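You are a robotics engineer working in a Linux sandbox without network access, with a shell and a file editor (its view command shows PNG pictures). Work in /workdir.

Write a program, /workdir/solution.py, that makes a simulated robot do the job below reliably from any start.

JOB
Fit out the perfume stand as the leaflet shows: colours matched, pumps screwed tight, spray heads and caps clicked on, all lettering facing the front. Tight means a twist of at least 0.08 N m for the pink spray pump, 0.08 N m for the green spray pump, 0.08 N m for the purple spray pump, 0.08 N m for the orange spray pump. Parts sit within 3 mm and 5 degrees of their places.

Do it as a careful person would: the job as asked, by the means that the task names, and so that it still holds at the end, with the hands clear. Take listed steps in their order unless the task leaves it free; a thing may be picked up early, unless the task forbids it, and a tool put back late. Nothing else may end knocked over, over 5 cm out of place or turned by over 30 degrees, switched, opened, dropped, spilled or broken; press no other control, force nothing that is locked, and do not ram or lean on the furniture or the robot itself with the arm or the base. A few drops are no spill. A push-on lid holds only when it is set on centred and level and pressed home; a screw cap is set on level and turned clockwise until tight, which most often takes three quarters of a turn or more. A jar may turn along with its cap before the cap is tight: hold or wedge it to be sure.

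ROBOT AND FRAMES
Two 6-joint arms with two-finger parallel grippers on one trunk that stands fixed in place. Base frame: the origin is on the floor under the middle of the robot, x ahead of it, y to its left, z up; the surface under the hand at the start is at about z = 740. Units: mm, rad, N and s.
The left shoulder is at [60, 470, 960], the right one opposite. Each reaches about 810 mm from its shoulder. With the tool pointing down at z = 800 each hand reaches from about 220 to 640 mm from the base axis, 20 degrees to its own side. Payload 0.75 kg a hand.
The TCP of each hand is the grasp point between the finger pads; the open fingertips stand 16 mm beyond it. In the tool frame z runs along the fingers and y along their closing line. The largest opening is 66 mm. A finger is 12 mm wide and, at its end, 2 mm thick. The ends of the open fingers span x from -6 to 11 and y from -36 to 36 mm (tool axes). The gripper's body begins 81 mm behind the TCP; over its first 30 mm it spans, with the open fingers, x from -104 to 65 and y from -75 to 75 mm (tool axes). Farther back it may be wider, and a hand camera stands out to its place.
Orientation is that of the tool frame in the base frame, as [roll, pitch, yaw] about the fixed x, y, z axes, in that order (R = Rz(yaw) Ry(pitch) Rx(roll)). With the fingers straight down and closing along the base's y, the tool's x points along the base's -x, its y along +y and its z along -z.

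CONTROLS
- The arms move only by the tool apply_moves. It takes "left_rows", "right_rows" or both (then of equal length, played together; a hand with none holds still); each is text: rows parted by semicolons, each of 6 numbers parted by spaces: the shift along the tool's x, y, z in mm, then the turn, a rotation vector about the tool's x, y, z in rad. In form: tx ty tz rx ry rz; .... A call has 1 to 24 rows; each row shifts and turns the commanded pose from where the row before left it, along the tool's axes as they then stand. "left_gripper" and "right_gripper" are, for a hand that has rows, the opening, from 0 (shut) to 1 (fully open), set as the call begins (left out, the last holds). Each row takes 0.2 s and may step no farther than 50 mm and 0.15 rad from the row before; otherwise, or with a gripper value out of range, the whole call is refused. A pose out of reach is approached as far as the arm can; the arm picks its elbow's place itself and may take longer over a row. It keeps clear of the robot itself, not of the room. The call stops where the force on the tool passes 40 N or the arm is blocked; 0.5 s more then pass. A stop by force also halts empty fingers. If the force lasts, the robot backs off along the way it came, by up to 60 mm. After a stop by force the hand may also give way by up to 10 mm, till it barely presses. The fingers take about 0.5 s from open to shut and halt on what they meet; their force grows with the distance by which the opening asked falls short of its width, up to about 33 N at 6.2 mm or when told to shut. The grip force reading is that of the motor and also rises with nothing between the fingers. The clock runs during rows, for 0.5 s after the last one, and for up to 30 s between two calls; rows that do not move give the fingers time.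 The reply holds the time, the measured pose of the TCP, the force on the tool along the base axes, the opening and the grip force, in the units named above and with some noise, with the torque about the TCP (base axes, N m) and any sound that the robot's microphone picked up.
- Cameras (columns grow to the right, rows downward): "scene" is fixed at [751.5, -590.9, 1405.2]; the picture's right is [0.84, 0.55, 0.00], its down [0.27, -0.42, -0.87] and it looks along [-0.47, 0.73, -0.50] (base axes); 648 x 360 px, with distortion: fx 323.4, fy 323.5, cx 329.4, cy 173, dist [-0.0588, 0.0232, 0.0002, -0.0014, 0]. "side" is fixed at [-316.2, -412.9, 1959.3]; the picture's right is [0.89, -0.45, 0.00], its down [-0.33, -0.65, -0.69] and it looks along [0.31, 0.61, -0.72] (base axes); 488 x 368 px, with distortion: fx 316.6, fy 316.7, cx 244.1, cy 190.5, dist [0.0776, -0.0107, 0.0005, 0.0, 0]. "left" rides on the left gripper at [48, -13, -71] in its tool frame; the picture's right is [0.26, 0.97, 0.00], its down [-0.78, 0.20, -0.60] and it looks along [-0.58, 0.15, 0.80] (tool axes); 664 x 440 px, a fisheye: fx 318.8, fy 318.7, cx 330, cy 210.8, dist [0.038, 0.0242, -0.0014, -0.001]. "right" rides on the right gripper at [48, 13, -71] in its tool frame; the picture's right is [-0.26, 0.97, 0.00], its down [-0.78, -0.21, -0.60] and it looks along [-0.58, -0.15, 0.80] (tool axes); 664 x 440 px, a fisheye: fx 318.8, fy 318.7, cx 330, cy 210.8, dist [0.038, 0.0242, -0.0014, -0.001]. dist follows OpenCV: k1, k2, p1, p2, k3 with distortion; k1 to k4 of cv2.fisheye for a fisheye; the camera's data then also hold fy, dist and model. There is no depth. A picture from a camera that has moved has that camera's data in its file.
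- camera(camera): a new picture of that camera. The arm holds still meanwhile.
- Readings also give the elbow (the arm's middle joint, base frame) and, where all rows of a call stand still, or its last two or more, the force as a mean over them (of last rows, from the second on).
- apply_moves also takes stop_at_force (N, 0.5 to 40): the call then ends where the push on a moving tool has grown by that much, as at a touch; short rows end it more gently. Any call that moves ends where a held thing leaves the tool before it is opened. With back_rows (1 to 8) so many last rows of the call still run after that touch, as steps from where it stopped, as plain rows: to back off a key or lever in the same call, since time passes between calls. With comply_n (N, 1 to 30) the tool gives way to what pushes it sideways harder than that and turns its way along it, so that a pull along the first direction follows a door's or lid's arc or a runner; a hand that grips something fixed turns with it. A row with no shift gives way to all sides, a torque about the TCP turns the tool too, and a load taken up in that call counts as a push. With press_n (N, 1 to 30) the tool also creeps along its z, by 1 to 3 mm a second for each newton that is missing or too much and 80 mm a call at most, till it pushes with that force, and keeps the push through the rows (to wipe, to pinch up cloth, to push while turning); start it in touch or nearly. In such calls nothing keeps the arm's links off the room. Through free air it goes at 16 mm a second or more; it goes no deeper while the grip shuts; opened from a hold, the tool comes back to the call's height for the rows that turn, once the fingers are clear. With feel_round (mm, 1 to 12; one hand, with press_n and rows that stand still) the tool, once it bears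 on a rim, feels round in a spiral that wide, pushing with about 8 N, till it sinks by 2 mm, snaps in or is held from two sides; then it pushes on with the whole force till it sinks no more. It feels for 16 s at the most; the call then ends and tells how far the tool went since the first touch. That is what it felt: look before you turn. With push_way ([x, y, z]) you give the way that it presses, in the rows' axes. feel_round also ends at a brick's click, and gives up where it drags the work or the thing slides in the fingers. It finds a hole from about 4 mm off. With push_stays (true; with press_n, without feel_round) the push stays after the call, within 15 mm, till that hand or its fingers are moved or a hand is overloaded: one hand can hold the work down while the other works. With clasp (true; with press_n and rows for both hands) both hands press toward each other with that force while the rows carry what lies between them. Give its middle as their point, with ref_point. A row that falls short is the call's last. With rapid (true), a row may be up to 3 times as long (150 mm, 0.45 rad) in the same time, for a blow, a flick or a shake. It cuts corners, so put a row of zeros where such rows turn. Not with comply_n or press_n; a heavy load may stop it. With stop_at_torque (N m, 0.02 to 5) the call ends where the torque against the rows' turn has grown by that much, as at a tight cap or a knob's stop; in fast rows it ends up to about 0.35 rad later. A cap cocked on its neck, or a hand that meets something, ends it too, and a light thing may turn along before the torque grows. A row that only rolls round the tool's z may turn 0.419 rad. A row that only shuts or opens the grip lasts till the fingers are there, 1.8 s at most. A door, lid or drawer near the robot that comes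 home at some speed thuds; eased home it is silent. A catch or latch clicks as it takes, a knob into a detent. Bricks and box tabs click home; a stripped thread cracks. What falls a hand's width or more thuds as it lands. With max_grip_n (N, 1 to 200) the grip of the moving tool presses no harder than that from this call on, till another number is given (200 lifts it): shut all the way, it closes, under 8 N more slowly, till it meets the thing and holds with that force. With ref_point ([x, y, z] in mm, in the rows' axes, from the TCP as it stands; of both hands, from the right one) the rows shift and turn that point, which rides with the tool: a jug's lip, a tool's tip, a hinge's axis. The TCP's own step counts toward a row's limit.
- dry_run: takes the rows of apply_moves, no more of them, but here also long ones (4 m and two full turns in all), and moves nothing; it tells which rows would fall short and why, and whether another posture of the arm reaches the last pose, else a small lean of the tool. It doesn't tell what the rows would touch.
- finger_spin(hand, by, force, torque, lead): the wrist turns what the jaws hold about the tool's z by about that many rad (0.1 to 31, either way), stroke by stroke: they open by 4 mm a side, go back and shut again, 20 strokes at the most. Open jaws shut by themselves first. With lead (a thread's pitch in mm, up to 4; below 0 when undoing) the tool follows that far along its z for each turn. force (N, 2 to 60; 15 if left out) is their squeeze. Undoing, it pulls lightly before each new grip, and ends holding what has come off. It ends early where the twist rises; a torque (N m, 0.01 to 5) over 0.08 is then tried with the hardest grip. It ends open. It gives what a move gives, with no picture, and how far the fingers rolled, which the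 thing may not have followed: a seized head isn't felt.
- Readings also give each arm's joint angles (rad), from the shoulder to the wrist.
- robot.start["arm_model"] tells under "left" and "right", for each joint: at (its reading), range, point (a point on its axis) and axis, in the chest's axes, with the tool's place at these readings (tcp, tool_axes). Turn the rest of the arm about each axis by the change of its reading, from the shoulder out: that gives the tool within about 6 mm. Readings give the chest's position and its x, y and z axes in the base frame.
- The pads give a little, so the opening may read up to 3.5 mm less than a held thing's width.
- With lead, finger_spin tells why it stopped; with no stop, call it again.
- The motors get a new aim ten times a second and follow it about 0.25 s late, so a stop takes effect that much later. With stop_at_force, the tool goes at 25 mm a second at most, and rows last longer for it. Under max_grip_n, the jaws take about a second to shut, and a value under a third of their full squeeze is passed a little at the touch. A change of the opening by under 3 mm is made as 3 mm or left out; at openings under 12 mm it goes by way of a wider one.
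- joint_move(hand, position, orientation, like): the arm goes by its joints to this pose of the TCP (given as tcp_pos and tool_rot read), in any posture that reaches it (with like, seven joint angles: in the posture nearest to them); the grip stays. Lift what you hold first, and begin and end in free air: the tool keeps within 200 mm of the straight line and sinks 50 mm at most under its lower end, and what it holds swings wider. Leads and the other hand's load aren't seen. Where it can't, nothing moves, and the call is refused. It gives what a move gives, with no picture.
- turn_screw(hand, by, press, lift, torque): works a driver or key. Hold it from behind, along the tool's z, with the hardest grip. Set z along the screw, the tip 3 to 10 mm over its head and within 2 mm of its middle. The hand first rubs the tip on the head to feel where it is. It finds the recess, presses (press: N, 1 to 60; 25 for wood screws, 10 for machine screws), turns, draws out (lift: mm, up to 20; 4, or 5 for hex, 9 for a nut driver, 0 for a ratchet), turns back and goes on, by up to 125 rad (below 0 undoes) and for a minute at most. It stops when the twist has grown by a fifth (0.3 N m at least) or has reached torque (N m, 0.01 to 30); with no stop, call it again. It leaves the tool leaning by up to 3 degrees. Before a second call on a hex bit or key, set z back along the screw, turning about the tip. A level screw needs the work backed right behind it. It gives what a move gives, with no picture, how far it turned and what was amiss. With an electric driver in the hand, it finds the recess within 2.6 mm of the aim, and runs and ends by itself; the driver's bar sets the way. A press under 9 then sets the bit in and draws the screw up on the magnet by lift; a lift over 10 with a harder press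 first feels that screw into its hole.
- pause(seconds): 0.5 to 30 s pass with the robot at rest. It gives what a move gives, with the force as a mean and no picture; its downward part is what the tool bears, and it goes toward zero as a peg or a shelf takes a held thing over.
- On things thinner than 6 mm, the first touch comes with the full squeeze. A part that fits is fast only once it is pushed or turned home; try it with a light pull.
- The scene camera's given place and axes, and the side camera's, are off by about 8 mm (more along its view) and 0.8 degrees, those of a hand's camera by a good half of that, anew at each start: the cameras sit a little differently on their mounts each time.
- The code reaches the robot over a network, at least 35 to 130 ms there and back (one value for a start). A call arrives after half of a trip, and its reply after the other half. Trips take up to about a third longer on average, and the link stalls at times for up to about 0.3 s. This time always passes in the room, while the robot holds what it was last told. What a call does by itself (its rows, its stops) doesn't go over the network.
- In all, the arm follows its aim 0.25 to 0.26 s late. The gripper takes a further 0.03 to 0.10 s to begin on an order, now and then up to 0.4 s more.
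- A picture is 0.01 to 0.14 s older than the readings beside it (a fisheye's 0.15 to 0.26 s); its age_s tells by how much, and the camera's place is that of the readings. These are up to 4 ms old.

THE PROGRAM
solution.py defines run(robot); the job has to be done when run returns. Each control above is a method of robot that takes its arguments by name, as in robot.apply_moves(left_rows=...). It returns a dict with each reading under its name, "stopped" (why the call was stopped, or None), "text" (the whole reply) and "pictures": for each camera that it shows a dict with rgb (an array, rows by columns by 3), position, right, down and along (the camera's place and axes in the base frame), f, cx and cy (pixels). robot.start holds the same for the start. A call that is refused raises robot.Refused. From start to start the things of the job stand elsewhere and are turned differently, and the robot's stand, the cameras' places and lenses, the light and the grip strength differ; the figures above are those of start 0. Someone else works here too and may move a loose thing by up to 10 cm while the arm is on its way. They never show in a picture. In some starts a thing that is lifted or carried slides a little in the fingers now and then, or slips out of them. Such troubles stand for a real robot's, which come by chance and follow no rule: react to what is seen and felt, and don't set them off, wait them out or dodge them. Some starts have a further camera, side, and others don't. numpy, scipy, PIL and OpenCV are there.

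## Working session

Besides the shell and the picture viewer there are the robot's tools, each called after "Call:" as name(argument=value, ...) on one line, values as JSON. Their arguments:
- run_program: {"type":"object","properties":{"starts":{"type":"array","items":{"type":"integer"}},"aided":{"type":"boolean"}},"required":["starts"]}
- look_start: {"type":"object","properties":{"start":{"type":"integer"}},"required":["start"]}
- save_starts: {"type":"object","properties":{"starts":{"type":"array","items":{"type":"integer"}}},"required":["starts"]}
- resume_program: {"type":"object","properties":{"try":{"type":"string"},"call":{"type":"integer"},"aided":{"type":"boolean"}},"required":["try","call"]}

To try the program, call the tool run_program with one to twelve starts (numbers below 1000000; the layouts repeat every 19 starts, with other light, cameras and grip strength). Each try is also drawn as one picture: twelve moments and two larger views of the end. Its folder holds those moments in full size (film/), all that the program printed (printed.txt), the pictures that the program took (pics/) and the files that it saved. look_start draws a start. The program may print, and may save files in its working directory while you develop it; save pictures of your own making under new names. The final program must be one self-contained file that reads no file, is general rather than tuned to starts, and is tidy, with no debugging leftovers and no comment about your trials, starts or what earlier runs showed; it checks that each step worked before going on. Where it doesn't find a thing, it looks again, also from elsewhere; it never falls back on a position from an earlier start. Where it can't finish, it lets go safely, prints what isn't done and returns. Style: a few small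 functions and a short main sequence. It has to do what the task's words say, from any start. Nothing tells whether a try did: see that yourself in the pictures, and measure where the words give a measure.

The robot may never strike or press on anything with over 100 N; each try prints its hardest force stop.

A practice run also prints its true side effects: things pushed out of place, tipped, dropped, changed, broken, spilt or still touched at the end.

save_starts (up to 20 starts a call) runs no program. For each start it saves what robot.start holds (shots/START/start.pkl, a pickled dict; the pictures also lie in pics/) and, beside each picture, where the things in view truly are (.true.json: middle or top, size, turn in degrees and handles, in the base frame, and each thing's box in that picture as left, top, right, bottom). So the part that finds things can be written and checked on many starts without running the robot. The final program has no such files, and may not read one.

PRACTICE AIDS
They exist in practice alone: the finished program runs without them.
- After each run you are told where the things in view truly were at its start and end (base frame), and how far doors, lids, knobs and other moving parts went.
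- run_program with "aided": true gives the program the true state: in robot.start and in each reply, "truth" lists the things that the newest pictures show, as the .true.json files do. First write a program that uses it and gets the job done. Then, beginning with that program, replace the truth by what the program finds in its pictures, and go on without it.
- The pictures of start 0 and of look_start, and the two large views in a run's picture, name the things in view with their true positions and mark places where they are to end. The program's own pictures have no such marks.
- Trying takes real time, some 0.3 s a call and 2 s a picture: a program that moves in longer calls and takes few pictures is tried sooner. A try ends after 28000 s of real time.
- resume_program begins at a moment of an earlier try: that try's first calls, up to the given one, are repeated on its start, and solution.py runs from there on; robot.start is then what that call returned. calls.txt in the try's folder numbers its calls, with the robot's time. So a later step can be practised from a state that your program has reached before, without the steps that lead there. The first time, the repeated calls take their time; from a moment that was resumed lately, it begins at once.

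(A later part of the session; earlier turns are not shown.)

Call:
run_program(starts=[312,313,314,315,316,317,318,319,320,321,322,323])

```text
start 312: the program ran to its end; ended at 1259 s after 826 calls; force stops 0; side effects: none; picture: runs/036_start312/film.png
truly, at the start (base frame, mm): tester stand middle [427.0, 81.0, 755.0], turned -74.0 degrees; pink perfume bottle middle [608.0, 402.0, 775.0], turned -72.0 degrees; green perfume bottle middle [404.0, 400.0, 783.0], turned -104.0 degrees; purple perfume bottle middle [509.0, 216.0, 756.0], turned 94.0 degrees; orange perfume bottle middle [404.0, 266.0, 783.0], turned 111.0 degrees; name plate middle [331.0, 339.0, 760.0], turned -89.0 degrees; pink spray pump middle [490.0, -138.0, 791.0], turned -90.0 degrees; pink spray head middle [366.0, -238.0, 755.0], turned 59.0 degrees; pink perfume cap middle [415.0, -183.0, 767.0], turned -90.0 degrees; green spray pump middle [490.0, -228.0, 791.0], turned -90.0 degrees; green spray head middle [350.0, -93.0, 755.0], turned -90.0 degrees; green perfume cap middle [415.0, -138.0, 767.0], turned -90.0 degrees; purple spray pump middle [490.0, -93.0, 791.0], turned -90.0 degrees; purple spray head middle [350.0, -183.0, 755.0], turned -90.0 degrees; purple perfume cap middle [415.0, -228.0, 767.0], turned -90.0 degrees; orange spray pump middle [490.0, -183.0, 791.0], turned -90.0 degrees
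truly, at the end (base frame, mm): tester stand middle [427.0, 81.0, 755.0], turned -74.0 degrees; pink perfume bottle middle [413.0, 166.0, 785.0], turned -75.0 degrees; green perfume bottle middle [429.0, 111.0, 785.0], turned -74.0 degrees; purple perfume bottle middle [445.0, 56.0, 785.0], turned -74.0 degrees; orange perfume bottle middle [461.0, 2.0, 785.0], turned -75.0 degrees; name plate middle [399.0, 73.0, 772.0], turned -74.0 degrees; pink spray pump middle [413.0, 166.0, 798.0], turned 166.0 degrees; pink spray head middle [413.0, 166.0, 835.0], turned 110.0 degrees; pink perfume cap middle [413.0, 166.0, 829.0], turned -43.0 degrees; green spray pump middle [429.0, 111.0, 798.0], turned 174.0 degrees; green spray head middle [429.0, 111.0, 835.0], turned -74.0 degrees; green perfume cap middle [429.0, 111.0, 829.0], turned -104.0 degrees; purple spray pump middle [445.0, 56.0, 798.0], turned 107.0 degrees; purple spray head middle [445.0, 56.0, 835.0], turned 77.0 degrees; purple perfume cap middle [445.0, 56.0, 829.0], turned -27.0 degrees; orange spray pump middle [461.0, 2.0, 798.0], turned 125.0 degrees
Not done: nothing

start 313: the program ran to its end; ended at 1353 s after 811 calls; force stops 0; side effects: none; picture: runs/036_start313/film.png
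truly, at the start (base frame, mm): tester stand middle [475.0, 56.0, 755.0], turned -98.0 degrees; pink perfume bottle middle [639.0, 304.0, 775.0], turned 159.0 degrees; green perfume bottle middle [422.0, 346.0, 783.0], turned 11.0 degrees; purple perfume bottle middle [602.0, 219.0, 756.0], turned 49.0 degrees; orange perfume bottle middle [429.0, 279.0, 783.0], turned -107.0 degrees; name plate middle [366.0, 326.0, 760.0], turned -100.0 degrees; pink spray pump middle [483.0, -172.0, 761.0], turned -142.0 degrees; pink spray head middle [394.0, -261.0, 755.0], turned -160.0 degrees; pink perfume cap middle [444.0, -214.0, 767.0], turned -92.0 degrees; green spray pump middle [518.0, -261.0, 791.0], turned -92.0 degrees; green spray head middle [382.0, -122.0, 755.0], turned -92.0 degrees; green perfume cap middle [446.0, -169.0, 767.0], turned -92.0 degrees; purple spray pump middle [522.0, -126.0, 791.0], turned -92.0 degrees; purple spray head middle [379.0, -212.0, 755.0], turned -92.0 degrees; purple perfume cap middle [443.0, -259.0, 767.0], turned -92.0 degrees; orange spray pump middle [519.0, -216.0, 791.0], turned -92.0 degrees
truly, at the end (base frame, mm): tester stand middle [475.0, 56.0, 755.0], turned -98.0 degrees; pink perfume bottle middle [498.0, 139.0, 785.0], turned -98.0 degrees; green perfume bottle middle [489.0, 82.0, 785.0], turned -98.0 degrees; purple perfume bottle middle [481.0, 25.0, 785.0], turned -99.0 degrees; orange perfume bottle middle [474.0, -31.0, 785.0], turned -99.0 degrees; name plate middle [446.0, 59.0, 772.0], turned -98.0 degrees; pink spray pump middle [498.0, 139.0, 798.0], turned -46.0 degrees; pink spray head middle [498.0, 139.0, 835.0], turned -109.0 degrees; pink perfume cap middle [498.0, 139.0, 829.0], turned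 -58.0 degrees; green spray pump middle [489.0, 82.0, 798.0], turned 152.0 degrees; green spray head middle [489.0, 82.0, 835.0], turned -115.0 degrees; green perfume cap middle [489.0, 82.0, 829.0], turned -64.0 degrees; purple spray pump middle [481.0, 25.0, 798.0], turned 109.0 degrees; purple spray head middle [481.0, 25.0, 835.0], turned 80.0 degrees; purple perfume cap middle [481.0, 25.0, 829.0], turned -21.0 degrees; orange spray pump middle [474.0, -31.0, 798.0], turned 109.0 degrees
the green cap is not where it was
Not done: nothing

start 314: the program ran to its end; ended at 1199 s after 764 calls; force stops 0; side effects: none; picture: runs/036_start314/film.png
truly, at the start (base frame, mm): tester stand middle [316.0, 55.0, 755.0], turned -140.0 degrees; pink perfume bottle middle [401.0, 330.0, 783.0], turned 121.0 degrees; green perfume bottle middle [291.0, 401.0, 756.0], turned 167.0 degrees; purple perfume bottle middle [445.0, 247.0, 756.0], turned -89.0 degrees; orange perfume bottle middle [243.0, 300.0, 783.0], turned 79.0 degrees; name plate middle [209.0, 286.0, 760.0], turned -92.0 degrees; pink spray pump middle [390.0, -188.0, 791.0], turned -90.0 degrees; pink spray head middle [250.0, -278.0, 755.0], turned -90.0 degrees; pink perfume cap middle [315.0, -233.0, 767.0], turned -90.0 degrees; green spray pump middle [390.0, -278.0, 791.0], turned -90.0 degrees; green spray head middle [250.0, -143.0, 755.0], turned -90.0 degrees; green perfume cap middle [315.0, -188.0, 767.0], turned -90.0 degrees; purple spray pump middle [356.0, -112.0, 753.0], turned 156.0 degrees; purple spray head middle [250.0, -233.0, 755.0], turned -90.0 degrees; purple perfume cap middle [315.0, -278.0, 767.0], turned -90.0 degrees; orange spray pump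 middle [390.0, -233.0, 791.0], turned -90.0 degrees
truly, at the end (base frame, mm): tester stand middle [316.0, 55.0, 755.0], turned -140.0 degrees; pink perfume bottle middle [388.0, 102.0, 785.0], turned -140.0 degrees; green perfume bottle middle [344.0, 65.0, 785.0], turned -140.0 degrees; purple perfume bottle middle [301.0, 28.0, 785.0], turned -139.0 degrees; orange perfume bottle middle [258.0, -9.0, 785.0], turned -140.0 degrees; name plate middle [296.0, 77.0, 772.0], turned -140.0 degrees; pink spray pump middle [388.0, 102.0, 798.0], turned 81.0 degrees; pink perfume cap middle [388.0, 102.0, 829.0], turned 39.0 degrees; green spray pump middle [344.0, 65.0, 798.0], turned 120.0 degrees; green perfume cap middle [344.0, 65.0, 829.0], turned -112.0 degrees; purple spray pump middle [301.0, 28.0, 798.0], turned 32.0 degrees; purple perfume cap middle [301.0, 28.0, 829.0], turned -55.0 degrees; orange spray pump middle [258.0, -9.0, 798.0], turned 131.0 degrees; orange perfume cap middle [258.0, -9.0, 829.0], turned -74.0 degrees; blue towel middle [326.0, -686.0, 745.0], its own corners [[320.0, -741.0, 748.0], [191.0, -855.0, 743.0], [433.0, -857.0, 743.0], [479.0, -559.0, 743.0]], 72% lying open; bottle board middle [292.0, 283.0, 748.0], turned -92.0 degrees
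the left arm was stopped in row 2 (left hand): the held thing left the tool; the commanded pose is now the measured one
Not done: nothing

start 315: the program ran to its end; ended at 1230 s after 757 calls; force stops 0; side effects: none; picture: runs/036_start315/film.png
truly, at the start (base frame, mm): tester stand middle [452.0, 92.0, 755.0], turned 102.0 degrees; pink perfume bottle middle [643.0, 392.0, 775.0], turned 45.0 degrees; green perfume bottle middle [375.0, 420.0, 783.0], turned -176.0 degrees; purple perfume bottle middle [491.0, 254.0, 756.0], turned -153.0 degrees; orange perfume bottle middle [383.0, 301.0, 783.0], turned -142.0 degrees; name plate middle [313.0, 327.0, 760.0], turned -74.0 degrees; pink spray pump middle [474.0, -140.0, 791.0], turned -91.0 degrees; pink spray head middle [333.0, -229.0, 755.0], turned -91.0 degrees; pink perfume cap middle [398.0, -184.0, 767.0], turned -91.0 degrees; green spray pump middle [473.0, -230.0, 791.0], turned -91.0 degrees; green spray head middle [335.0, -94.0, 755.0], turned -91.0 degrees; green perfume cap middle [399.0, -139.0, 767.0], turned -91.0 degrees; purple spray pump middle [447.0, -91.0, 763.0], turned -113.0 degrees; purple spray head middle [333.0, -184.0, 755.0], turned -91.0 degrees; purple perfume cap middle [398.0, -229.0, 767.0], turned -91.0 degrees; orange spray pump middle [473.0, -185.0, 791.0], turned -91.0 degrees
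truly, at the end (base frame, mm): tester stand middle [452.0, 92.0, 755.0], turned 102.0 degrees; pink perfume bottle middle [459.0, 6.0, 785.0], turned 102.0 degrees; green perfume bottle middle [447.0, 62.0, 785.0], turned 102.0 degrees; purple perfume bottle middle [436.0, 117.0, 785.0], turned 102.0 degrees; orange perfume bottle middle [424.0, 174.0, 785.0], turned 101.0 degrees; name plate middle [481.0, 98.0, 772.0], turned 102.0 degrees; pink spray pump middle [459.0, 6.0, 798.0], turned 89.0 degrees; pink perfume cap middle [459.0, 6.0, 829.0], turned -123.0 degrees; green spray pump middle [447.0, 62.0, 798.0], turned 151.0 degrees; green perfume cap middle [447.0, 62.0, 829.0], turned -122.0 degrees; purple spray pump middle [436.0, 117.0, 798.0], turned -33.0 degrees; purple perfume cap middle [436.0, 117.0, 829.0], turned -13.0 degrees; orange spray pump middle [424.0, 174.0, 798.0], turned 176.0 degrees; orange perfume cap middle [424.0, 174.0, 829.0], turned -115.0 degrees; bottle board middle [394.0, 351.0, 748.0], turned -74.0 degrees; blue towel middle [426.0, -636.0, 745.0], its own corners [[421.0, -691.0, 748.0], [291.0, -805.0, 743.0], [533.0, -807.0, 743.0], [579.0, -509.0, 743.0]], 72% lying open
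Not done: nothing

start 316: the program ran to its end; ended at 1135 s after 731 calls; force stops 0; side effects: none; picture: runs/036_start316/film.png
truly, at the start (base frame, mm): tester stand middle [408.0, -43.0, 755.0], turned -103.0 degrees; pink perfume bottle middle [659.0, 238.0, 775.0], turned 107.0 degrees; green perfume bottle middle [415.0, 231.0, 783.0], turned -149.0 degrees; purple perfume bottle middle [476.0, 246.0, 783.0], turned -127.0 degrees; orange perfume bottle middle [355.0, 204.0, 783.0], turned -59.0 degrees; name plate middle [303.0, 200.0, 760.0], turned -94.0 degrees; pink spray pump middle [490.0, -287.0, 791.0], turned -90.0 degrees; pink spray head middle [350.0, -377.0, 755.0], turned -90.0 degrees; pink perfume cap middle [415.0, -332.0, 767.0], turned -90.0 degrees; green spray pump middle [490.0, -377.0, 791.0], turned -90.0 degrees; green spray head middle [336.0, -228.0, 755.0], turned -66.0 degrees; green perfume cap middle [415.0, -287.0, 767.0], turned -90.0 degrees; purple spray pump middle [490.0, -243.0, 791.0], turned -90.0 degrees; purple spray head middle [338.0, -346.0, 755.0], turned -33.0 degrees; purple perfume cap middle [415.0, -377.0, 767.0], turned -90.0 degrees; orange spray pump middle [490.0, -332.0, 791.0], turned -90.0 degrees
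truly, at the end (base frame, mm): tester stand middle [408.0, -44.0, 755.0], turned -103.0 degrees; pink perfume bottle middle [437.0, 37.0, 785.0], turned -103.0 degrees; green perfume bottle middle [424.0, -18.0, 785.0], turned -102.0 degrees; purple perfume bottle middle [412.0, -73.0, 785.0], turned -103.0 degrees; orange perfume bottle middle [400.0, -129.0, 785.0], turned -102.0 degrees; name plate middle [379.0, -38.0, 772.0], turned -103.0 degrees; pink spray pump middle [437.0, 37.0, 798.0], turned 119.0 degrees; pink perfume cap middle [437.0, 37.0, 829.0], turned -118.0 degrees; green spray pump middle [424.0, -18.0, 798.0], turned 139.0 degrees; green perfume cap middle [424.0, -18.0, 829.0], turned -74.0 degrees; purple spray pump middle [412.0, -73.0, 798.0], turned 105.0 degrees; purple perfume cap middle [412.0, -73.0, 829.0], turned -62.0 degrees; orange spray pump middle [400.0, -129.0, 798.0], turned 122.0 degrees; orange perfume cap middle [400.0, -129.0, 829.0], turned -58.0 degrees; pump board middle [419.0, -310.0, 771.0], turned -90.0 degrees; blue towel middle [426.0, -786.0, 745.0], its own corners [[420.0, -841.0, 748.0], [291.0, -955.0, 743.0], [533.0, -957.0, 743.0], [579.0, -659.0, 743.0]], 72% lying open
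the right arm was stopped in row 2 (right hand): the held thing left the tool; the commanded pose is now the measured one
the right arm was stopped in row 1 (right hand): the held thing left the tool; the commanded pose is now the measured one
Not done: nothing

start 317: the program ran to its end; ended at 1168 s after 717 calls; force stops 0; side effects: none; picture: runs/036_start317/film.png
truly, at the start (base frame, mm): tester stand middle [413.0, 91.0, 755.0], turned -92.0 degrees; pink perfume bottle middle [536.0, 232.0, 775.0], turned 151.0 degrees; green perfume bottle middle [390.0, 397.0, 783.0], turned -67.0 degrees; purple perfume bottle middle [533.0, 342.0, 783.0], turned 92.0 degrees; orange perfume bottle middle [274.0, 400.0, 756.0], turned 80.0 degrees; name plate middle [349.0, 349.0, 760.0], turned -87.0 degrees; pink spray pump middle [490.0, -138.0, 791.0], turned -90.0 degrees; pink spray head middle [350.0, -228.0, 755.0], turned -90.0 degrees; pink perfume cap middle [415.0, -183.0, 767.0], turned -90.0 degrees; green spray pump middle [490.0, -228.0, 791.0], turned -90.0 degrees; green spray head middle [350.0, -93.0, 755.0], turned -90.0 degrees; green perfume cap middle [415.0, -138.0, 767.0], turned -90.0 degrees; purple spray pump middle [490.0, -93.0, 791.0], turned -90.0 degrees; purple spray head middle [350.0, -182.0, 755.0], turned -90.0 degrees; purple perfume cap middle [415.0, -228.0, 767.0], turned -90.0 degrees; orange spray pump middle [490.0, -183.0, 791.0], turned -90.0 degrees
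truly, at the end (base frame, mm): tester stand middle [413.0, 91.0, 755.0], turned -92.0 degrees; pink perfume bottle middle [427.0, 177.0, 785.0], turned -93.0 degrees; green perfume bottle middle [425.0, 120.0, 785.0], turned -92.0 degrees; purple perfume bottle middle [423.0, 62.0, 785.0], turned -93.0 degrees; orange perfume bottle middle [421.0, 6.0, 785.0], turned -92.0 degrees; name plate middle [384.0, 92.0, 772.0], turned -92.0 degrees; pink spray pump middle [427.0, 177.0, 798.0], turned 173.0 degrees; pink spray head middle [427.0, 177.0, 835.0], turned -30.0 degrees; pink perfume cap middle [427.0, 177.0, 829.0], turned -12.0 degrees; green spray pump middle [425.0, 120.0, 798.0], turned 74.0 degrees; green spray head middle [425.0, 120.0, 835.0], turned -80.0 degrees; green perfume cap middle [425.0, 120.0, 829.0], turned -141.0 degrees; purple spray pump middle [423.0, 62.0, 798.0], turned 75.0 degrees; purple spray head middle [423.0, 62.0, 835.0], turned -137.0 degrees; purple perfume cap middle [423.0, 62.0, 829.0], turned -124.0 degrees; orange spray pump middle [421.0, 6.0, 798.0], turned 103.0 degrees
Not done: nothing

start 318: the program ran to its end; ended at 1258 s after 791 calls; force stops 0; side effects: none; picture: runs/036_start318/film.png
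truly, at the start (base frame, mm): tester stand middle [456.0, -10.0, 755.0], turned -79.0 degrees; pink perfume bottle middle [578.0, 122.0, 775.0], turned 130.0 degrees; green perfume bottle middle [451.0, 381.0, 756.0], turned 22.0 degrees; purple perfume bottle middle [668.0, 286.0, 775.0], turned 108.0 degrees; orange perfume bottle middle [423.0, 223.0, 783.0], turned -164.0 degrees; name plate middle [385.0, 240.0, 760.0], turned -90.0 degrees; pink spray pump middle [540.0, -237.0, 791.0], turned -90.0 degrees; pink spray head middle [400.0, -327.0, 755.0], turned -90.0 degrees; pink perfume cap middle [465.0, -282.0, 767.0], turned -90.0 degrees; green spray pump middle [540.0, -327.0, 791.0], turned -90.0 degrees; green spray head middle [400.0, -192.0, 755.0], turned -90.0 degrees; green perfume cap middle [465.0, -237.0, 767.0], turned -90.0 degrees; purple spray pump middle [540.0, -192.0, 791.0], turned -90.0 degrees; purple spray head middle [400.0, -282.0, 755.0], turned -90.0 degrees; purple perfume cap middle [465.0, -327.0, 767.0], turned -90.0 degrees; orange spray pump middle [540.0, -282.0, 791.0], turned -90.0 degrees
truly, at the end (base frame, mm): tester stand middle [456.0, -11.0, 755.0], turned -79.0 degrees; pink perfume bottle middle [450.0, 75.0, 785.0], turned -78.0 degrees; green perfume bottle middle [461.0, 19.0, 785.0], turned -79.0 degrees; purple perfume bottle middle [472.0, -36.0, 785.0], turned -80.0 degrees; orange perfume bottle middle [484.0, -92.0, 785.0], turned -79.0 degrees; name plate middle [428.0, -17.0, 772.0], turned -79.0 degrees; pink spray pump middle [450.0, 75.0, 798.0], turned 89.0 degrees; pink perfume cap middle [450.0, 75.0, 829.0], turned 71.0 degrees; green spray pump middle [461.0, 19.0, 798.0], turned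 116.0 degrees; green perfume cap middle [461.0, 19.0, 829.0], turned -106.0 degrees; purple spray pump middle [472.0, -36.0, 798.0], turned 101.0 degrees; purple perfume cap middle [472.0, -36.0, 829.0], turned -65.0 degrees; orange spray pump middle [484.0, -92.0, 798.0], turned 115.0 degrees; orange perfume cap middle [484.0, -92.0, 829.0], turned -151.0 degrees; blue towel middle [476.0, -736.0, 745.0], its own corners [[471.0, -791.0, 748.0], [341.0, -905.0, 743.0], [583.0, -907.0, 743.0], [629.0, -608.0, 743.0]], 72% lying open; bottle board middle [470.0, 240.0, 748.0], turned -90.0 degrees
Not done: nothing

start 319: the program ran to its end; ended at 1335 s after 807 calls; force stops 0; side effects: none; picture: runs/036_start319/film.png
truly, at the start (base frame, mm): tester stand middle [512.0, 140.0, 755.0], turned -105.0 degrees; pink perfume bottle middle [572.0, 391.0, 783.0], turned 131.0 degrees; green perfume bottle middle [436.0, 464.0, 783.0], turned -70.0 degrees; purple perfume bottle middle [637.0, 383.0, 756.0], turned -100.0 degrees; orange perfume bottle middle [465.0, 342.0, 783.0], turned 143.0 degrees; name plate middle [395.0, 396.0, 760.0], turned -83.0 degrees; pink spray pump middle [540.0, -87.0, 791.0], turned -90.0 degrees; pink spray head middle [381.0, -197.0, 755.0], turned -116.0 degrees; pink perfume cap middle [465.0, -132.0, 767.0], turned -90.0 degrees; green spray pump middle [540.0, -177.0, 791.0], turned -90.0 degrees; green spray head middle [400.0, -42.0, 755.0], turned -90.0 degrees; green perfume cap middle [465.0, -87.0, 767.0], turned -90.0 degrees; purple spray pump middle [540.0, -42.0, 791.0], turned -90.0 degrees; purple spray head middle [400.0, -132.0, 755.0], turned -90.0 degrees; purple perfume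 cap middle [465.0, -177.0, 767.0], turned -90.0 degrees; orange spray pump middle [540.0, -132.0, 791.0], turned -90.0 degrees
truly, at the end (base frame, mm): tester stand middle [512.0, 140.0, 755.0], turned -105.0 degrees; pink perfume bottle middle [544.0, 220.0, 785.0], turned -105.0 degrees; green perfume bottle middle [529.0, 165.0, 785.0], turned -105.0 degrees; purple perfume bottle middle [515.0, 110.0, 785.0], turned -105.0 degrees; orange perfume bottle middle [500.0, 55.0, 785.0], turned -105.0 degrees; name plate middle [484.0, 147.0, 772.0], turned -105.0 degrees; pink spray pump middle [544.0, 220.0, 798.0], turned 65.0 degrees; pink perfume cap middle [544.0, 220.0, 829.0], turned -39.0 degrees; green spray pump middle [529.0, 165.0, 798.0], turned 138.0 degrees; green perfume cap middle [529.0, 165.0, 829.0], turned 4.0 degrees; purple spray pump middle [515.0, 110.0, 798.0], turned 77.0 degrees; purple perfume cap middle [515.0, 110.0, 829.0], turned -34.0 degrees; orange spray pump middle [500.0, 55.0, 798.0], turned 135.0 degrees; orange perfume cap middle [500.0, 55.0, 829.0], turned -95.0 degrees; bottle board middle [476.0, 407.0, 748.0], turned -83.0 degrees; blue towel middle [476.0, -586.0, 745.0], its own corners [[471.0, -641.0, 748.0], [341.0, -755.0, 743.0], [583.0, -757.0, 743.0], [629.0, -458.0, 743.0]], 72% lying open
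the purple bottle is not where it was
the fingers did not close well on the purple pump
Not done: nothing

start 320: the program ran to its end; ended at 1106 s after 678 calls; force stops 0; side effects: none; picture: runs/036_start320/film.png
truly, at the start (base frame, mm): tester stand middle [308.0, -8.0, 755.0], turned -116.0 degrees; pink perfume bottle middle [464.0, 306.0, 775.0], turned 167.0 degrees; green perfume bottle middle [303.0, 296.0, 783.0], turned -20.0 degrees; purple perfume bottle middle [374.0, 259.0, 783.0], turned 75.0 degrees; orange perfume bottle middle [305.0, 205.0, 783.0], turned -97.0 degrees; name plate middle [235.0, 240.0, 760.0], turned -90.0 degrees; pink spray pump middle [390.0, -237.0, 791.0], turned -90.0 degrees; pink spray head middle [250.0, -327.0, 755.0], turned -90.0 degrees; pink perfume cap middle [315.0, -282.0, 767.0], turned -90.0 degrees; green spray pump middle [390.0, -327.0, 791.0], turned -90.0 degrees; green spray head middle [250.0, -192.0, 755.0], turned -90.0 degrees; green perfume cap middle [315.0, -237.0, 767.0], turned -90.0 degrees; purple spray pump middle [390.0, -192.0, 791.0], turned -90.0 degrees; purple spray head middle [250.0, -282.0, 755.0], turned -90.0 degrees; purple perfume cap middle [316.0, -344.0, 761.0], turned 166.0 degrees; orange spray pump middle [390.0, -282.0, 791.0], turned -90.0 degrees
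truly, at the end (base frame, mm): tester stand middle [308.0, -8.0, 755.0], turned -116.0 degrees; pink perfume bottle middle [354.0, 64.0, 785.0], turned -116.0 degrees; green perfume bottle middle [329.0, 13.0, 785.0], turned -116.0 degrees; purple perfume bottle middle [305.0, -38.0, 785.0], turned -115.0 degrees; orange perfume bottle middle [280.0, -90.0, 785.0], turned -116.0 degrees; name plate middle [282.0, 5.0, 772.0], turned -116.0 degrees; pink spray pump middle [354.0, 64.0, 798.0], turned 122.0 degrees; pink perfume cap middle [354.0, 64.0, 829.0], turned -119.0 degrees; green spray pump middle [329.0, 13.0, 798.0], turned 125.0 degrees; green perfume cap middle [329.0, 13.0, 829.0], turned -80.0 degrees; purple spray pump middle [305.0, -38.0, 798.0], turned 113.0 degrees; purple perfume cap middle [305.0, -38.0, 829.0], turned 153.0 degrees; orange spray pump middle [280.0, -90.0, 798.0], turned 126.0 degrees; orange perfume cap middle [280.0, -90.0, 829.0], turned -71.0 degrees; pump board middle [320.0, -259.0, 771.0], turned -90.0 degrees; blue towel middle [326.0, -736.0, 745.0], its own corners [[321.0, -791.0, 748.0], [191.0, -905.0, 743.0], [433.0, -907.0, 743.0], [479.0, -609.0, 743.0]], 72% lying open
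Not done: nothing

start 321: the program ran to its end; ended at 2025 s after 1329 calls; force stops 0; side effects: none; picture: runs/036_start321/film.png
truly, at the start (base frame, mm): tester stand middle [318.0, 84.0, 755.0], turned -101.0 degrees; pink perfume bottle middle [493.0, 362.0, 775.0], turned -12.0 degrees; green perfume bottle middle [298.0, 381.0, 783.0], turned -101.0 degrees; purple perfume bottle middle [462.0, 231.0, 756.0], turned -135.0 degrees; orange perfume bottle middle [302.0, 311.0, 783.0], turned -94.0 degrees; name plate middle [230.0, 342.0, 760.0], turned -87.0 degrees; pink spray pump middle [390.0, -137.0, 791.0], turned -90.0 degrees; pink spray head middle [250.0, -227.0, 755.0], turned -90.0 degrees; pink perfume cap middle [315.0, -182.0, 767.0], turned -90.0 degrees; green spray pump middle [390.0, -227.0, 791.0], turned -90.0 degrees; green spray head middle [250.0, -92.0, 755.0], turned -90.0 degrees; green perfume cap middle [315.0, -137.0, 767.0], turned -90.0 degrees; purple spray pump middle [390.0, -92.0, 791.0], turned -90.0 degrees; purple spray head middle [250.0, -182.0, 755.0], turned -90.0 degrees; purple perfume cap middle [302.0, -246.0, 761.0], turned -164.0 degrees; orange spray pump middle [390.0, -182.0, 791.0], turned -90.0 degrees
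truly, at the end (base frame, mm): tester stand middle [318.0, 84.0, 755.0], turned -101.0 degrees; pink perfume bottle middle [344.0, 165.0, 785.0], turned -101.0 degrees; green perfume bottle middle [334.0, 110.0, 785.0], turned -101.0 degrees; purple perfume bottle middle [323.0, 54.0, 785.0], turned -101.0 degrees; orange perfume bottle middle [312.0, -3.0, 785.0], turned -101.0 degrees; name plate middle [289.0, 90.0, 772.0], turned -101.0 degrees; pink spray pump middle [344.0, 165.0, 798.0], turned 140.0 degrees; pink perfume cap middle [344.0, 165.0, 829.0], turned -115.0 degrees; green spray pump middle [334.0, 110.0, 798.0], turned 168.0 degrees; green perfume cap middle [334.0, 110.0, 829.0], turned -116.0 degrees; purple spray pump middle [323.0, 54.0, 798.0], turned 109.0 degrees; purple spray head middle [323.0, 54.0, 835.0], turned -150.0 degrees; purple perfume cap middle [479.0, -140.0, 753.0], turned 4.0 degrees; orange spray pump middle [312.0, -3.0, 798.0], turned 121.0 degrees; orange perfume cap middle [312.0, -3.0, 829.0], turned -80.0 degrees; blue towel middle [326.0, -636.0, 745.0], its own corners [[321.0, -691.0, 748.0], [191.0, -805.0, 743.0], [433.0, -807.0, 743.0], [479.0, -509.0, 743.0]], 72% lying open
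the purple cap does not go into its seat
the purple cap does not go into its seat
the purple cap does not go into its seat
the purple cap does not go into its seat
the purple cap does not go into its seat
the purple cap does not go into its seat
the purple cap has slid to the fingertips
the purple cap does not go into its seat
Not done: purple cap

start 322: the program ran to its end; ended at 1155 s after 717 calls; force stops 0; side effects: none; picture: runs/036_start322/film.png
truly, at the start (base frame, mm): tester stand middle [344.0, -81.0, 755.0], turned 159.0 degrees; pink perfume bottle middle [472.0, 82.0, 775.0], turned 165.0 degrees; green perfume bottle middle [327.0, 84.0, 756.0], turned 82.0 degrees; purple perfume bottle middle [510.0, 283.0, 756.0], turned -69.0 degrees; orange perfume bottle middle [336.0, 240.0, 783.0], turned 128.0 degrees; name plate middle [263.0, 215.0, 760.0], turned -95.0 degrees; pink spray pump middle [432.0, -278.0, 791.0], turned -89.0 degrees; pink spray head middle [294.0, -371.0, 755.0], turned -89.0 degrees; pink perfume cap middle [358.0, -325.0, 767.0], turned -89.0 degrees; green spray pump middle [434.0, -368.0, 791.0], turned -89.0 degrees; green spray head middle [283.0, -228.0, 755.0], turned -137.0 degrees; green perfume cap middle [357.0, -280.0, 767.0], turned -89.0 degrees; purple spray pump middle [432.0, -233.0, 791.0], turned -89.0 degrees; purple spray head middle [293.0, -326.0, 755.0], turned -89.0 degrees; purple perfume cap middle [359.0, -370.0, 767.0], turned -89.0 degrees; orange spray pump middle [433.0, -323.0, 791.0], turned -89.0 degrees
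truly, at the end (base frame, mm): tester stand middle [344.0, -81.0, 755.0], turned 159.0 degrees; pink perfume bottle middle [420.0, -122.0, 785.0], turned 158.0 degrees; green perfume bottle middle [367.0, -101.0, 785.0], turned 159.0 degrees; purple perfume bottle middle [314.0, -80.0, 785.0], turned 159.0 degrees; orange perfume bottle middle [261.0, -60.0, 785.0], turned 159.0 degrees; name plate middle [355.0, -54.0, 772.0], turned 159.0 degrees; pink spray pump middle [420.0, -122.0, 798.0], turned 110.0 degrees; pink perfume cap middle [420.0, -122.0, 829.0], turned -103.0 degrees; green spray pump middle [367.0, -101.0, 798.0], turned 129.0 degrees; green perfume cap middle [367.0, -101.0, 829.0], turned -69.0 degrees; purple spray pump middle [314.0, -80.0, 798.0], turned 114.0 degrees; purple perfume cap middle [314.0, -80.0, 829.0], turned -51.0 degrees; orange spray pump middle [261.0, -60.0, 798.0], turned 129.0 degrees; orange perfume cap middle [261.0, -60.0, 829.0], turned 174.0 degrees; pump board middle [359.0, -302.0, 771.0], turned -90.0 degrees; blue towel middle [376.0, -786.0, 745.0], its own corners [[370.0, -841.0, 748.0], [241.0, -955.0, 743.0], [483.0, -957.0, 743.0], [529.0, -659.0, 743.0]], 72% lying open
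Not done: nothing

start 323: the program ran to its end; ended at 1125 s after 665 calls; force stops 0; side effects: none; picture: runs/036_start323/film.png
truly, at the start (base frame, mm): tester stand middle [395.0, 93.0, 755.0], turned 110.0 degrees; pink perfume bottle middle [543.0, 400.0, 775.0], turned -121.0 degrees; green perfume bottle middle [356.0, 369.0, 783.0], turned -77.0 degrees; purple perfume bottle middle [480.0, 330.0, 783.0], turned 9.0 degrees; orange perfume bottle middle [368.0, 310.0, 783.0], turned -134.0 degrees; name plate middle [315.0, 358.0, 760.0], turned -91.0 degrees; pink spray pump middle [490.0, -138.0, 791.0], turned -90.0 degrees; pink spray head middle [350.0, -228.0, 755.0], turned -90.0 degrees; pink perfume cap middle [415.0, -183.0, 767.0], turned -90.0 degrees; green spray pump middle [490.0, -228.0, 791.0], turned -90.0 degrees; green spray head middle [350.0, -93.0, 755.0], turned -90.0 degrees; green perfume cap middle [415.0, -138.0, 767.0], turned -90.0 degrees; purple spray pump middle [490.0, -93.0, 791.0], turned -90.0 degrees; purple spray head middle [350.0, -182.0, 755.0], turned -90.0 degrees; purple perfume cap middle [415.0, -228.0, 767.0], turned -90.0 degrees; orange spray pump middle [490.0, -183.0, 791.0], turned -90.0 degrees
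truly, at the end (base frame, mm): tester stand middle [395.0, 93.0, 755.0], turned 109.0 degrees; pink perfume bottle middle [413.0, 8.0, 785.0], turned 108.0 degrees; green perfume bottle middle [394.0, 62.0, 785.0], turned 109.0 degrees; purple perfume bottle middle [376.0, 116.0, 785.0], turned 109.0 degrees; orange perfume bottle middle [356.0, 169.0, 785.0], turned 109.0 degrees; name plate middle [423.0, 102.0, 772.0], turned 109.0 degrees; pink spray pump middle [413.0, 8.0, 798.0], turned 104.0 degrees; pink perfume cap middle [413.0, 8.0, 829.0], turned -89.0 degrees; green spray pump middle [394.0, 62.0, 798.0], turned 122.0 degrees; green perfume cap middle [394.0, 62.0, 829.0], turned -87.0 degrees; purple spray pump middle [376.0, 116.0, 798.0], turned 128.0 degrees; purple perfume cap middle [376.0, 116.0, 829.0], turned -7.0 degrees; orange spray pump middle [356.0, 169.0, 798.0], turned 157.0 degrees; orange perfume cap middle [356.0, 169.0, 829.0], turned -6.0 degrees; bottle board middle [398.0, 358.0, 748.0], turned -90.0 degrees; blue towel middle [426.0, -636.0, 745.0], its own corners [[420.0, -691.0, 748.0], [291.0, -805.0, 743.0], [533.0, -807.0, 743.0], [579.0, -509.0, 743.0]], 72% lying open
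Not done: nothing
```

```bash
cd /workdir && grep -n -E "purple cap|purple head|TROUBLE" runs/036_start321/trace.txt | cut -c1-220 | head -90
```

```text
11:c59 t110 v28 identify purple head ([ 252.08 -181.37  747.47] [-0.  0.  1.]) [ 0.5  -2.07]
15:c59 t110 v28 identify purple cap ([ 308.96 -264.81  760.4 ] [-0.25  0.97  0.  ]) [ 0.09 -2.32]
285:c480 t788 v99 TRANSFER purple head right lean [9.99 9.96] True [324.93  53.5  828.54]
286:c485 t800 v101 locate purple head [-2.19 -2.05  0.72] [-0.   -0.    0.32] 2.03
291:c495 t816 v103 hold purple head [ 0.15 -0.02 -0.14] [-0.05  0.05 -0.  ] [0.91] 55 11.80
294:c497 t818 v104 hold purple head [-0.04  0.1   0.1 ] [-0.05 -0.16  0.01] [0.96] 27 11.80
390:c630 t992 v128 TRANSFER purple cap right lean [39.96 50.03] True [325.69  54.81 810.63]
391:c635 t1001 v130 locate purple cap [-2.5  -2.4   1.17] [-0.26 -0.08  0.18] 2.00
396:c645 t1017 v132 hold purple cap [-0.82  0.23 -1.84] [0.04 0.3  0.03] [0.71] 119 26.10
398:c645 t1017 v132 stack purple head [0.29 0.76 0.04] 0.88 0.94 35
399:c647 t1019 v133 hold purple cap [ 0.    0.09 -0.19] [-0.    0.99  0.02] [0.89] 44 26.10
409:c663 t1041 v135 hold purple cap [ 0.21 -0.11 -6.33] [ 0.1  -1.   -0.03] [0.77] 138 26.10
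411:c663 t1041 v135 stack purple head [-0.11  0.38 -0.07] 0.87 0.91 34
412:c665 t1043 v136 hold purple cap [-0.24  0.08 -0.41] [ 0.07 -0.05  0.  ] [0.88] 57 26.10
420:c679 t1060 v138 hold purple cap [ 0.    0.11 -0.85] [ 0.39 -2.58  0.02] [0.73] 142 26.10
422:c679 t1060 v138 stack purple head [-0.23 -0.09 -0.1 ] 0.88 0.92 38
423:c681 t1062 v139 hold purple cap [-0.1   0.03 -0.02] [ 0.04 -0.53 -0.  ] [0.86] 64 26.10
431:c695 t1079 v141 hold purple cap [0.08 0.04 0.09] [ 0.13 -4.07  0.01] [0.59 0.48 0.34 0.49 0.48 0.02 0.49 0.46 0.01] 153 26.10
433:c695 t1079 v141 stack purple head [-0.26 -0.94  0.2 ] 0.89 0.90 42
434:c697 t1082 v142 hold purple cap [-0.04 -0.1   0.3 ] [ 0.11 -1.52 -0.01] [0.8] 70 26.10
441:c710 t1096 v144 hold purple cap [ 0.28  0.17 -0.32] [-0.21 -4.67 -0.02] [0.65] 184 26.10
443:c710 t1096 v144 stack purple head [-0.23  0.84 -0.41] 0.91 0.88 32
444:c712 t1098 v145 hold purple cap [ 0.1  -0.25  0.49] [ 0.03 -1.99  0.03] [0.76] 83 26.10
450:c720 t1108 v145 TROUBLE the purple cap does not go into its seat 
451:c726 t1119 v146 hold purple cap [-0.24 -0.15  0.12] [ 0.03  0.38 -0.12] [0.87] 104 26.10
456:c743 t1148 v151 identify purple cap ([483.16 -78.11 753.22] [0.5  0.87 0.01]) [ 0. -0.]
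457:c745 t1153 v152 inspect purple cap True [ 0. -0.]
458:c747 t1159 v153 inspect purple cap True [1. 0.]
460:c747 t1159 v153 TRANSFER purple cap right lean [30.57 59.99] True [324.6   53.83 809.42]
461:c752 t1169 v155 locate purple cap [ 0.56 -0.23  0.64] [ 0.12 -0.03 -0.73] 1.32
467:c764 t1188 v157 hold purple cap [-0.64 -0.07  0.98] [ 0.11 -1.93  0.02] [ 0.48  0.35  0.38  0.39  0.34  0.36  0.38  0.3  -0.03] 145 26.10
469:c764 t1188 v157 stack purple head [-0.48 -0.31 -0.54] 0.96 1.00 48
470:c766 t1190 v158 hold purple cap [-0.08 -0.01 -0.19] [ 0.18 -0.5   0.01] [0.76] 66 26.10
477:c779 t1205 v160 hold purple cap [-1.48  0.34 -0.64] [ 0.36 -9.34  0.05] [0.63] 182 25.00
479:c779 t1205 v160 stack purple head [ 0.42 -0.12  0.27] 0.95 0.95 22
480:c781 t1208 v161 hold purple cap [-0.09 -0.09 -0.27] [ 0.52 -0.78  0.01] [0.74] 76 25.00
489:c796 t1225 v163 hold purple cap [-1.59 -0.04 -6.35] [-0.94 -0.87  0.05] [0.74] 170 25.00
491:c796 t1225 v163 stack purple head [ 0.4  -0.25 -0.26] 0.00 0.00 0
492:c798 t1227 v164 hold purple cap [-0.02 -0.12  2.09] [-0.    1.42 -0.  ] [0.81] 85 25.00
500:c812 t1242 v166 hold purple cap [-2.34  0.15 -2.5 ] [-0.13 -9.58 -0.01] [0.96] 184 23.70
502:c812 t1242 v166 stack purple head [ 1.43 -0.64 -0.28] 0.80 0.00 0
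503:c814 t1244 v167 hold purple cap [ 0.06  0.09 -0.03] [-0.19 -0.35  0.  ] [0.95] 93 23.70
509:c826 t1259 v169 hold purple cap [ 0.07 -0.1   0.08] [ 0.15 -0.36 -0.  ] [0.95] 195 23.70
511:c826 t1259 v169 stack purple head [-1.72  1.04  0.66] 0.91 1.00 26
512:c828 t1261 v170 hold purple cap [ 0.05  0.   -0.05] [0.21 0.69 0.01] [0.92] 97 23.70
519:c837 t1272 v170 TROUBLE the purple cap does not go into its seat 
520:c843 t1285 v171 hold purple cap [-0.7  -0.17  0.16] [-0.07  0.5   0.18] [ 0.49  0.32  0.31  0.42  0.31  0.07 -0.04 -0.    0.04] 102 23.70
526:c863 t1318 v176 identify purple cap ([480.52 -97.06 753.43] [-0. -1. -0.]) [-0.  0.]
567:c922 t1393 v188 inspect purple cap True [1. 0.]
569:c922 t1393 v188 TRANSFER purple cap right lean [30.01 60.02] True [324.31  54.7  810.07]
570:c926 t1398 v190 locate purple cap [-0.38 -1.07  0.38] [ 0.15  0.01 -0.11] 1.98
575:c937 t1418 v192 hold purple cap [0.   0.02 0.74] [-0.16  2.9   0.1 ] [0.88] 217 26.20
577:c937 t1418 v192 stack purple head [ 0.6  -0.59 -0.04] 0.84 0.85 60
578:c939 t1420 v193 hold purple cap [-0.03 -0.04  0.05] [-0.05  0.55  0.05] [0.91] 109 26.20
588:c955 t1439 v195 hold purple cap [ 0.29  0.19 -0.93] [-0.   -0.62  0.01] [ 0.15 -0.    0.02  0.   -0.01 -0.03 -0.05 -0.06 -0.04] 223 26.10
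589:c955 t1439 v195 TROUBLE the purple cap does not go into its seat 
590:c961 t1451 v196 hold purple cap [ 0.03 -0.33  0.85] [-0.01  0.27  0.04] [ 0.06 -0.07 -0.02 -0.03 -0.05 -0.03 -0.07 -0.07 -0.07] 112 26.10
591:c963 t1452 v197 hold purple cap [ 0.16 -0.28  0.76] [-0.01  0.16  0.04] [ 0.1  -0.05 -0.01 -0.03 -0.03  0.   -0.03 -0.06 -0.05] 112 26.10
596:c980 t1480 v202 identify purple cap ([ 477.77 -118.56  753.54] [ 0.01 -1.   -0.01]) [-0.  0.]
597:c982 t1486 v203 inspect purple cap True [1. 0.]
599:c982 t1486 v203 TRANSFER purple cap right lean [30.3 60. ] True [325.31  53.9  810.15]
600:c986 t1492 v205 locate purple cap [-0.01 -1.05  0.52] [ 0.41 -0.04 -0.37] 1.92
605:c997 t1511 v207 hold purple cap [-0.08  0.03  0.21] [-0.36  2.35  0.09] [0.82] 218 26.10
607:c997 t1511 v207 stack purple head [ 0.05  0.53 -0.04] 0.81 0.83 59
608:c999 t1513 v208 hold purple cap [ 0.01 -0.01  0.06] [0.09 0.7  0.03] [0.85] 110 26.10
617:c1014 t1532 v210 hold purple cap [0.11 0.12 0.5 ] [-0.   -0.12  0.  ] [ 0.13  0.02  0.01 -0.01 -0.03 -0.06 -0.03 -0.01 -0.01] 223 26.10
618:c1014 t1532 v210 TROUBLE the purple cap does not go into its seat 
619:c1020 t1544 v211 hold purple cap [-0.23 -0.31  0.95] [-0.01  0.46  0.04] [ 0.08 -0.05 -0.01 -0.01 -0.04 -0.01 -0.04 -0.05 -0.02] 112 26.10
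620:c1022 t1545 v212 hold purple cap [-0.08 -0.35  1.12] [-0.    0.42  0.07] [ 0.12 -0.04  0.01  0.01 -0.02 -0.03 -0.05 -0.04  0.01] 113 26.10
625:c1039 t1573 v217 identify purple cap ([ 477.05 -119.01  753.04] [ 0.01 -1.   -0.01]) [0.24 0.01]
626:c1042 t1582 v218 inspect purple cap True [1.24 0.01]
628:c1042 t1582 v218 TRANSFER purple cap right lean [30.61 59.99] True [325.16  54.5  810.29]
629:c1047 t1594 v220 locate purple cap [-0.65 -0.79  1.16] [-0.34 -0.02  0.16] 1.21
634:c1058 t1614 v222 hold purple cap [-0.42  0.11 -0.23] [ 0.2  -0.72  0.01] [ 0.51  0.41  0.42  0.4   0.4   0.42  0.39  0.39 -0.1 ] 153 26.20
636:c1058 t1614 v222 stack purple head [-0.49  0.7   1.51] 0.90 1.00 29
637:c1060 t1616 v223 hold purple cap [-0.16  0.09 -0.15] [ 0.2  -1.39  0.02] [0.76] 63 26.20
647:c1076 t1637 v225 hold purple cap [ 0.34 -0.09 -1.27] [0.01 0.87 0.  ] [ 0.07 -0.06 -0.02 -0.04 -0.05 -0.09 -0.04 -0.07 -0.07] 152 25.30
648:c1076 t1637 v225 TROUBLE the purple cap does not go into its seat 
649:c1082 t1650 v226 hold purple cap [ 0.83 -0.67 11.29] [  0.07 -10.11   1.19] [ 0.02 -0.08  0.14  0.12 -0.02  0.12  0.12  0.2   0.12] 89 25.10
650:c1084 t1652 v227 hold purple cap [ 0.83 -0.85 11.34] [  0.14 -10.27   1.05] [ 0.02 -0.07  0.15  0.12  0.02  0.12  0.12  0.18  0.12] 88 25.10
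656:c1103 t1680 v232 identify purple cap ([479.53 -93.78 753.75] [ 0.47  0.88 -0.  ]) [-0.  0.]
657:c1105 t1684 v233 inspect purple cap True [-0.  0.]
658:c1107 t1690 v234 inspect purple cap True [ 1. -0.]
660:c1107 t1690 v234 TRANSFER purple cap right lean [29.89 59.98] True [324.38  52.99 809.75]
661:c1112 t1699 v236 locate purple cap [ 0.13 -0.57  0.87] [ 0.31 -0.09 -0.5 ] 1.35
666:c1123 t1718 v238 hold purple cap [-0.48  0.04 -0.17] [-0.04 -1.48  0.02] [ 0.48  0.39  0.44  0.36  0.35  0.41  0.36  0.34 -0.1 ] 147 25.90
668:c1123 t1718 v238 stack purple head [ 0.92 -0.3  -1.02] 0.77 0.83 18
669:c1125 t1720 v239 hold purple cap [-0.13  0.07 -0.16] [ 0.06 -1.05 -0.  ] [0.68] 60 25.90
676:c1138 t1735 v241 hold purple cap [-0.76  0.33 -2.34] [ 0.48 -7.61  0.01] [0.73] 162 26.10
678:c1138 t1735 v241 stack purple head [0.1  0.36 0.47] 0.84 0.84 19
```

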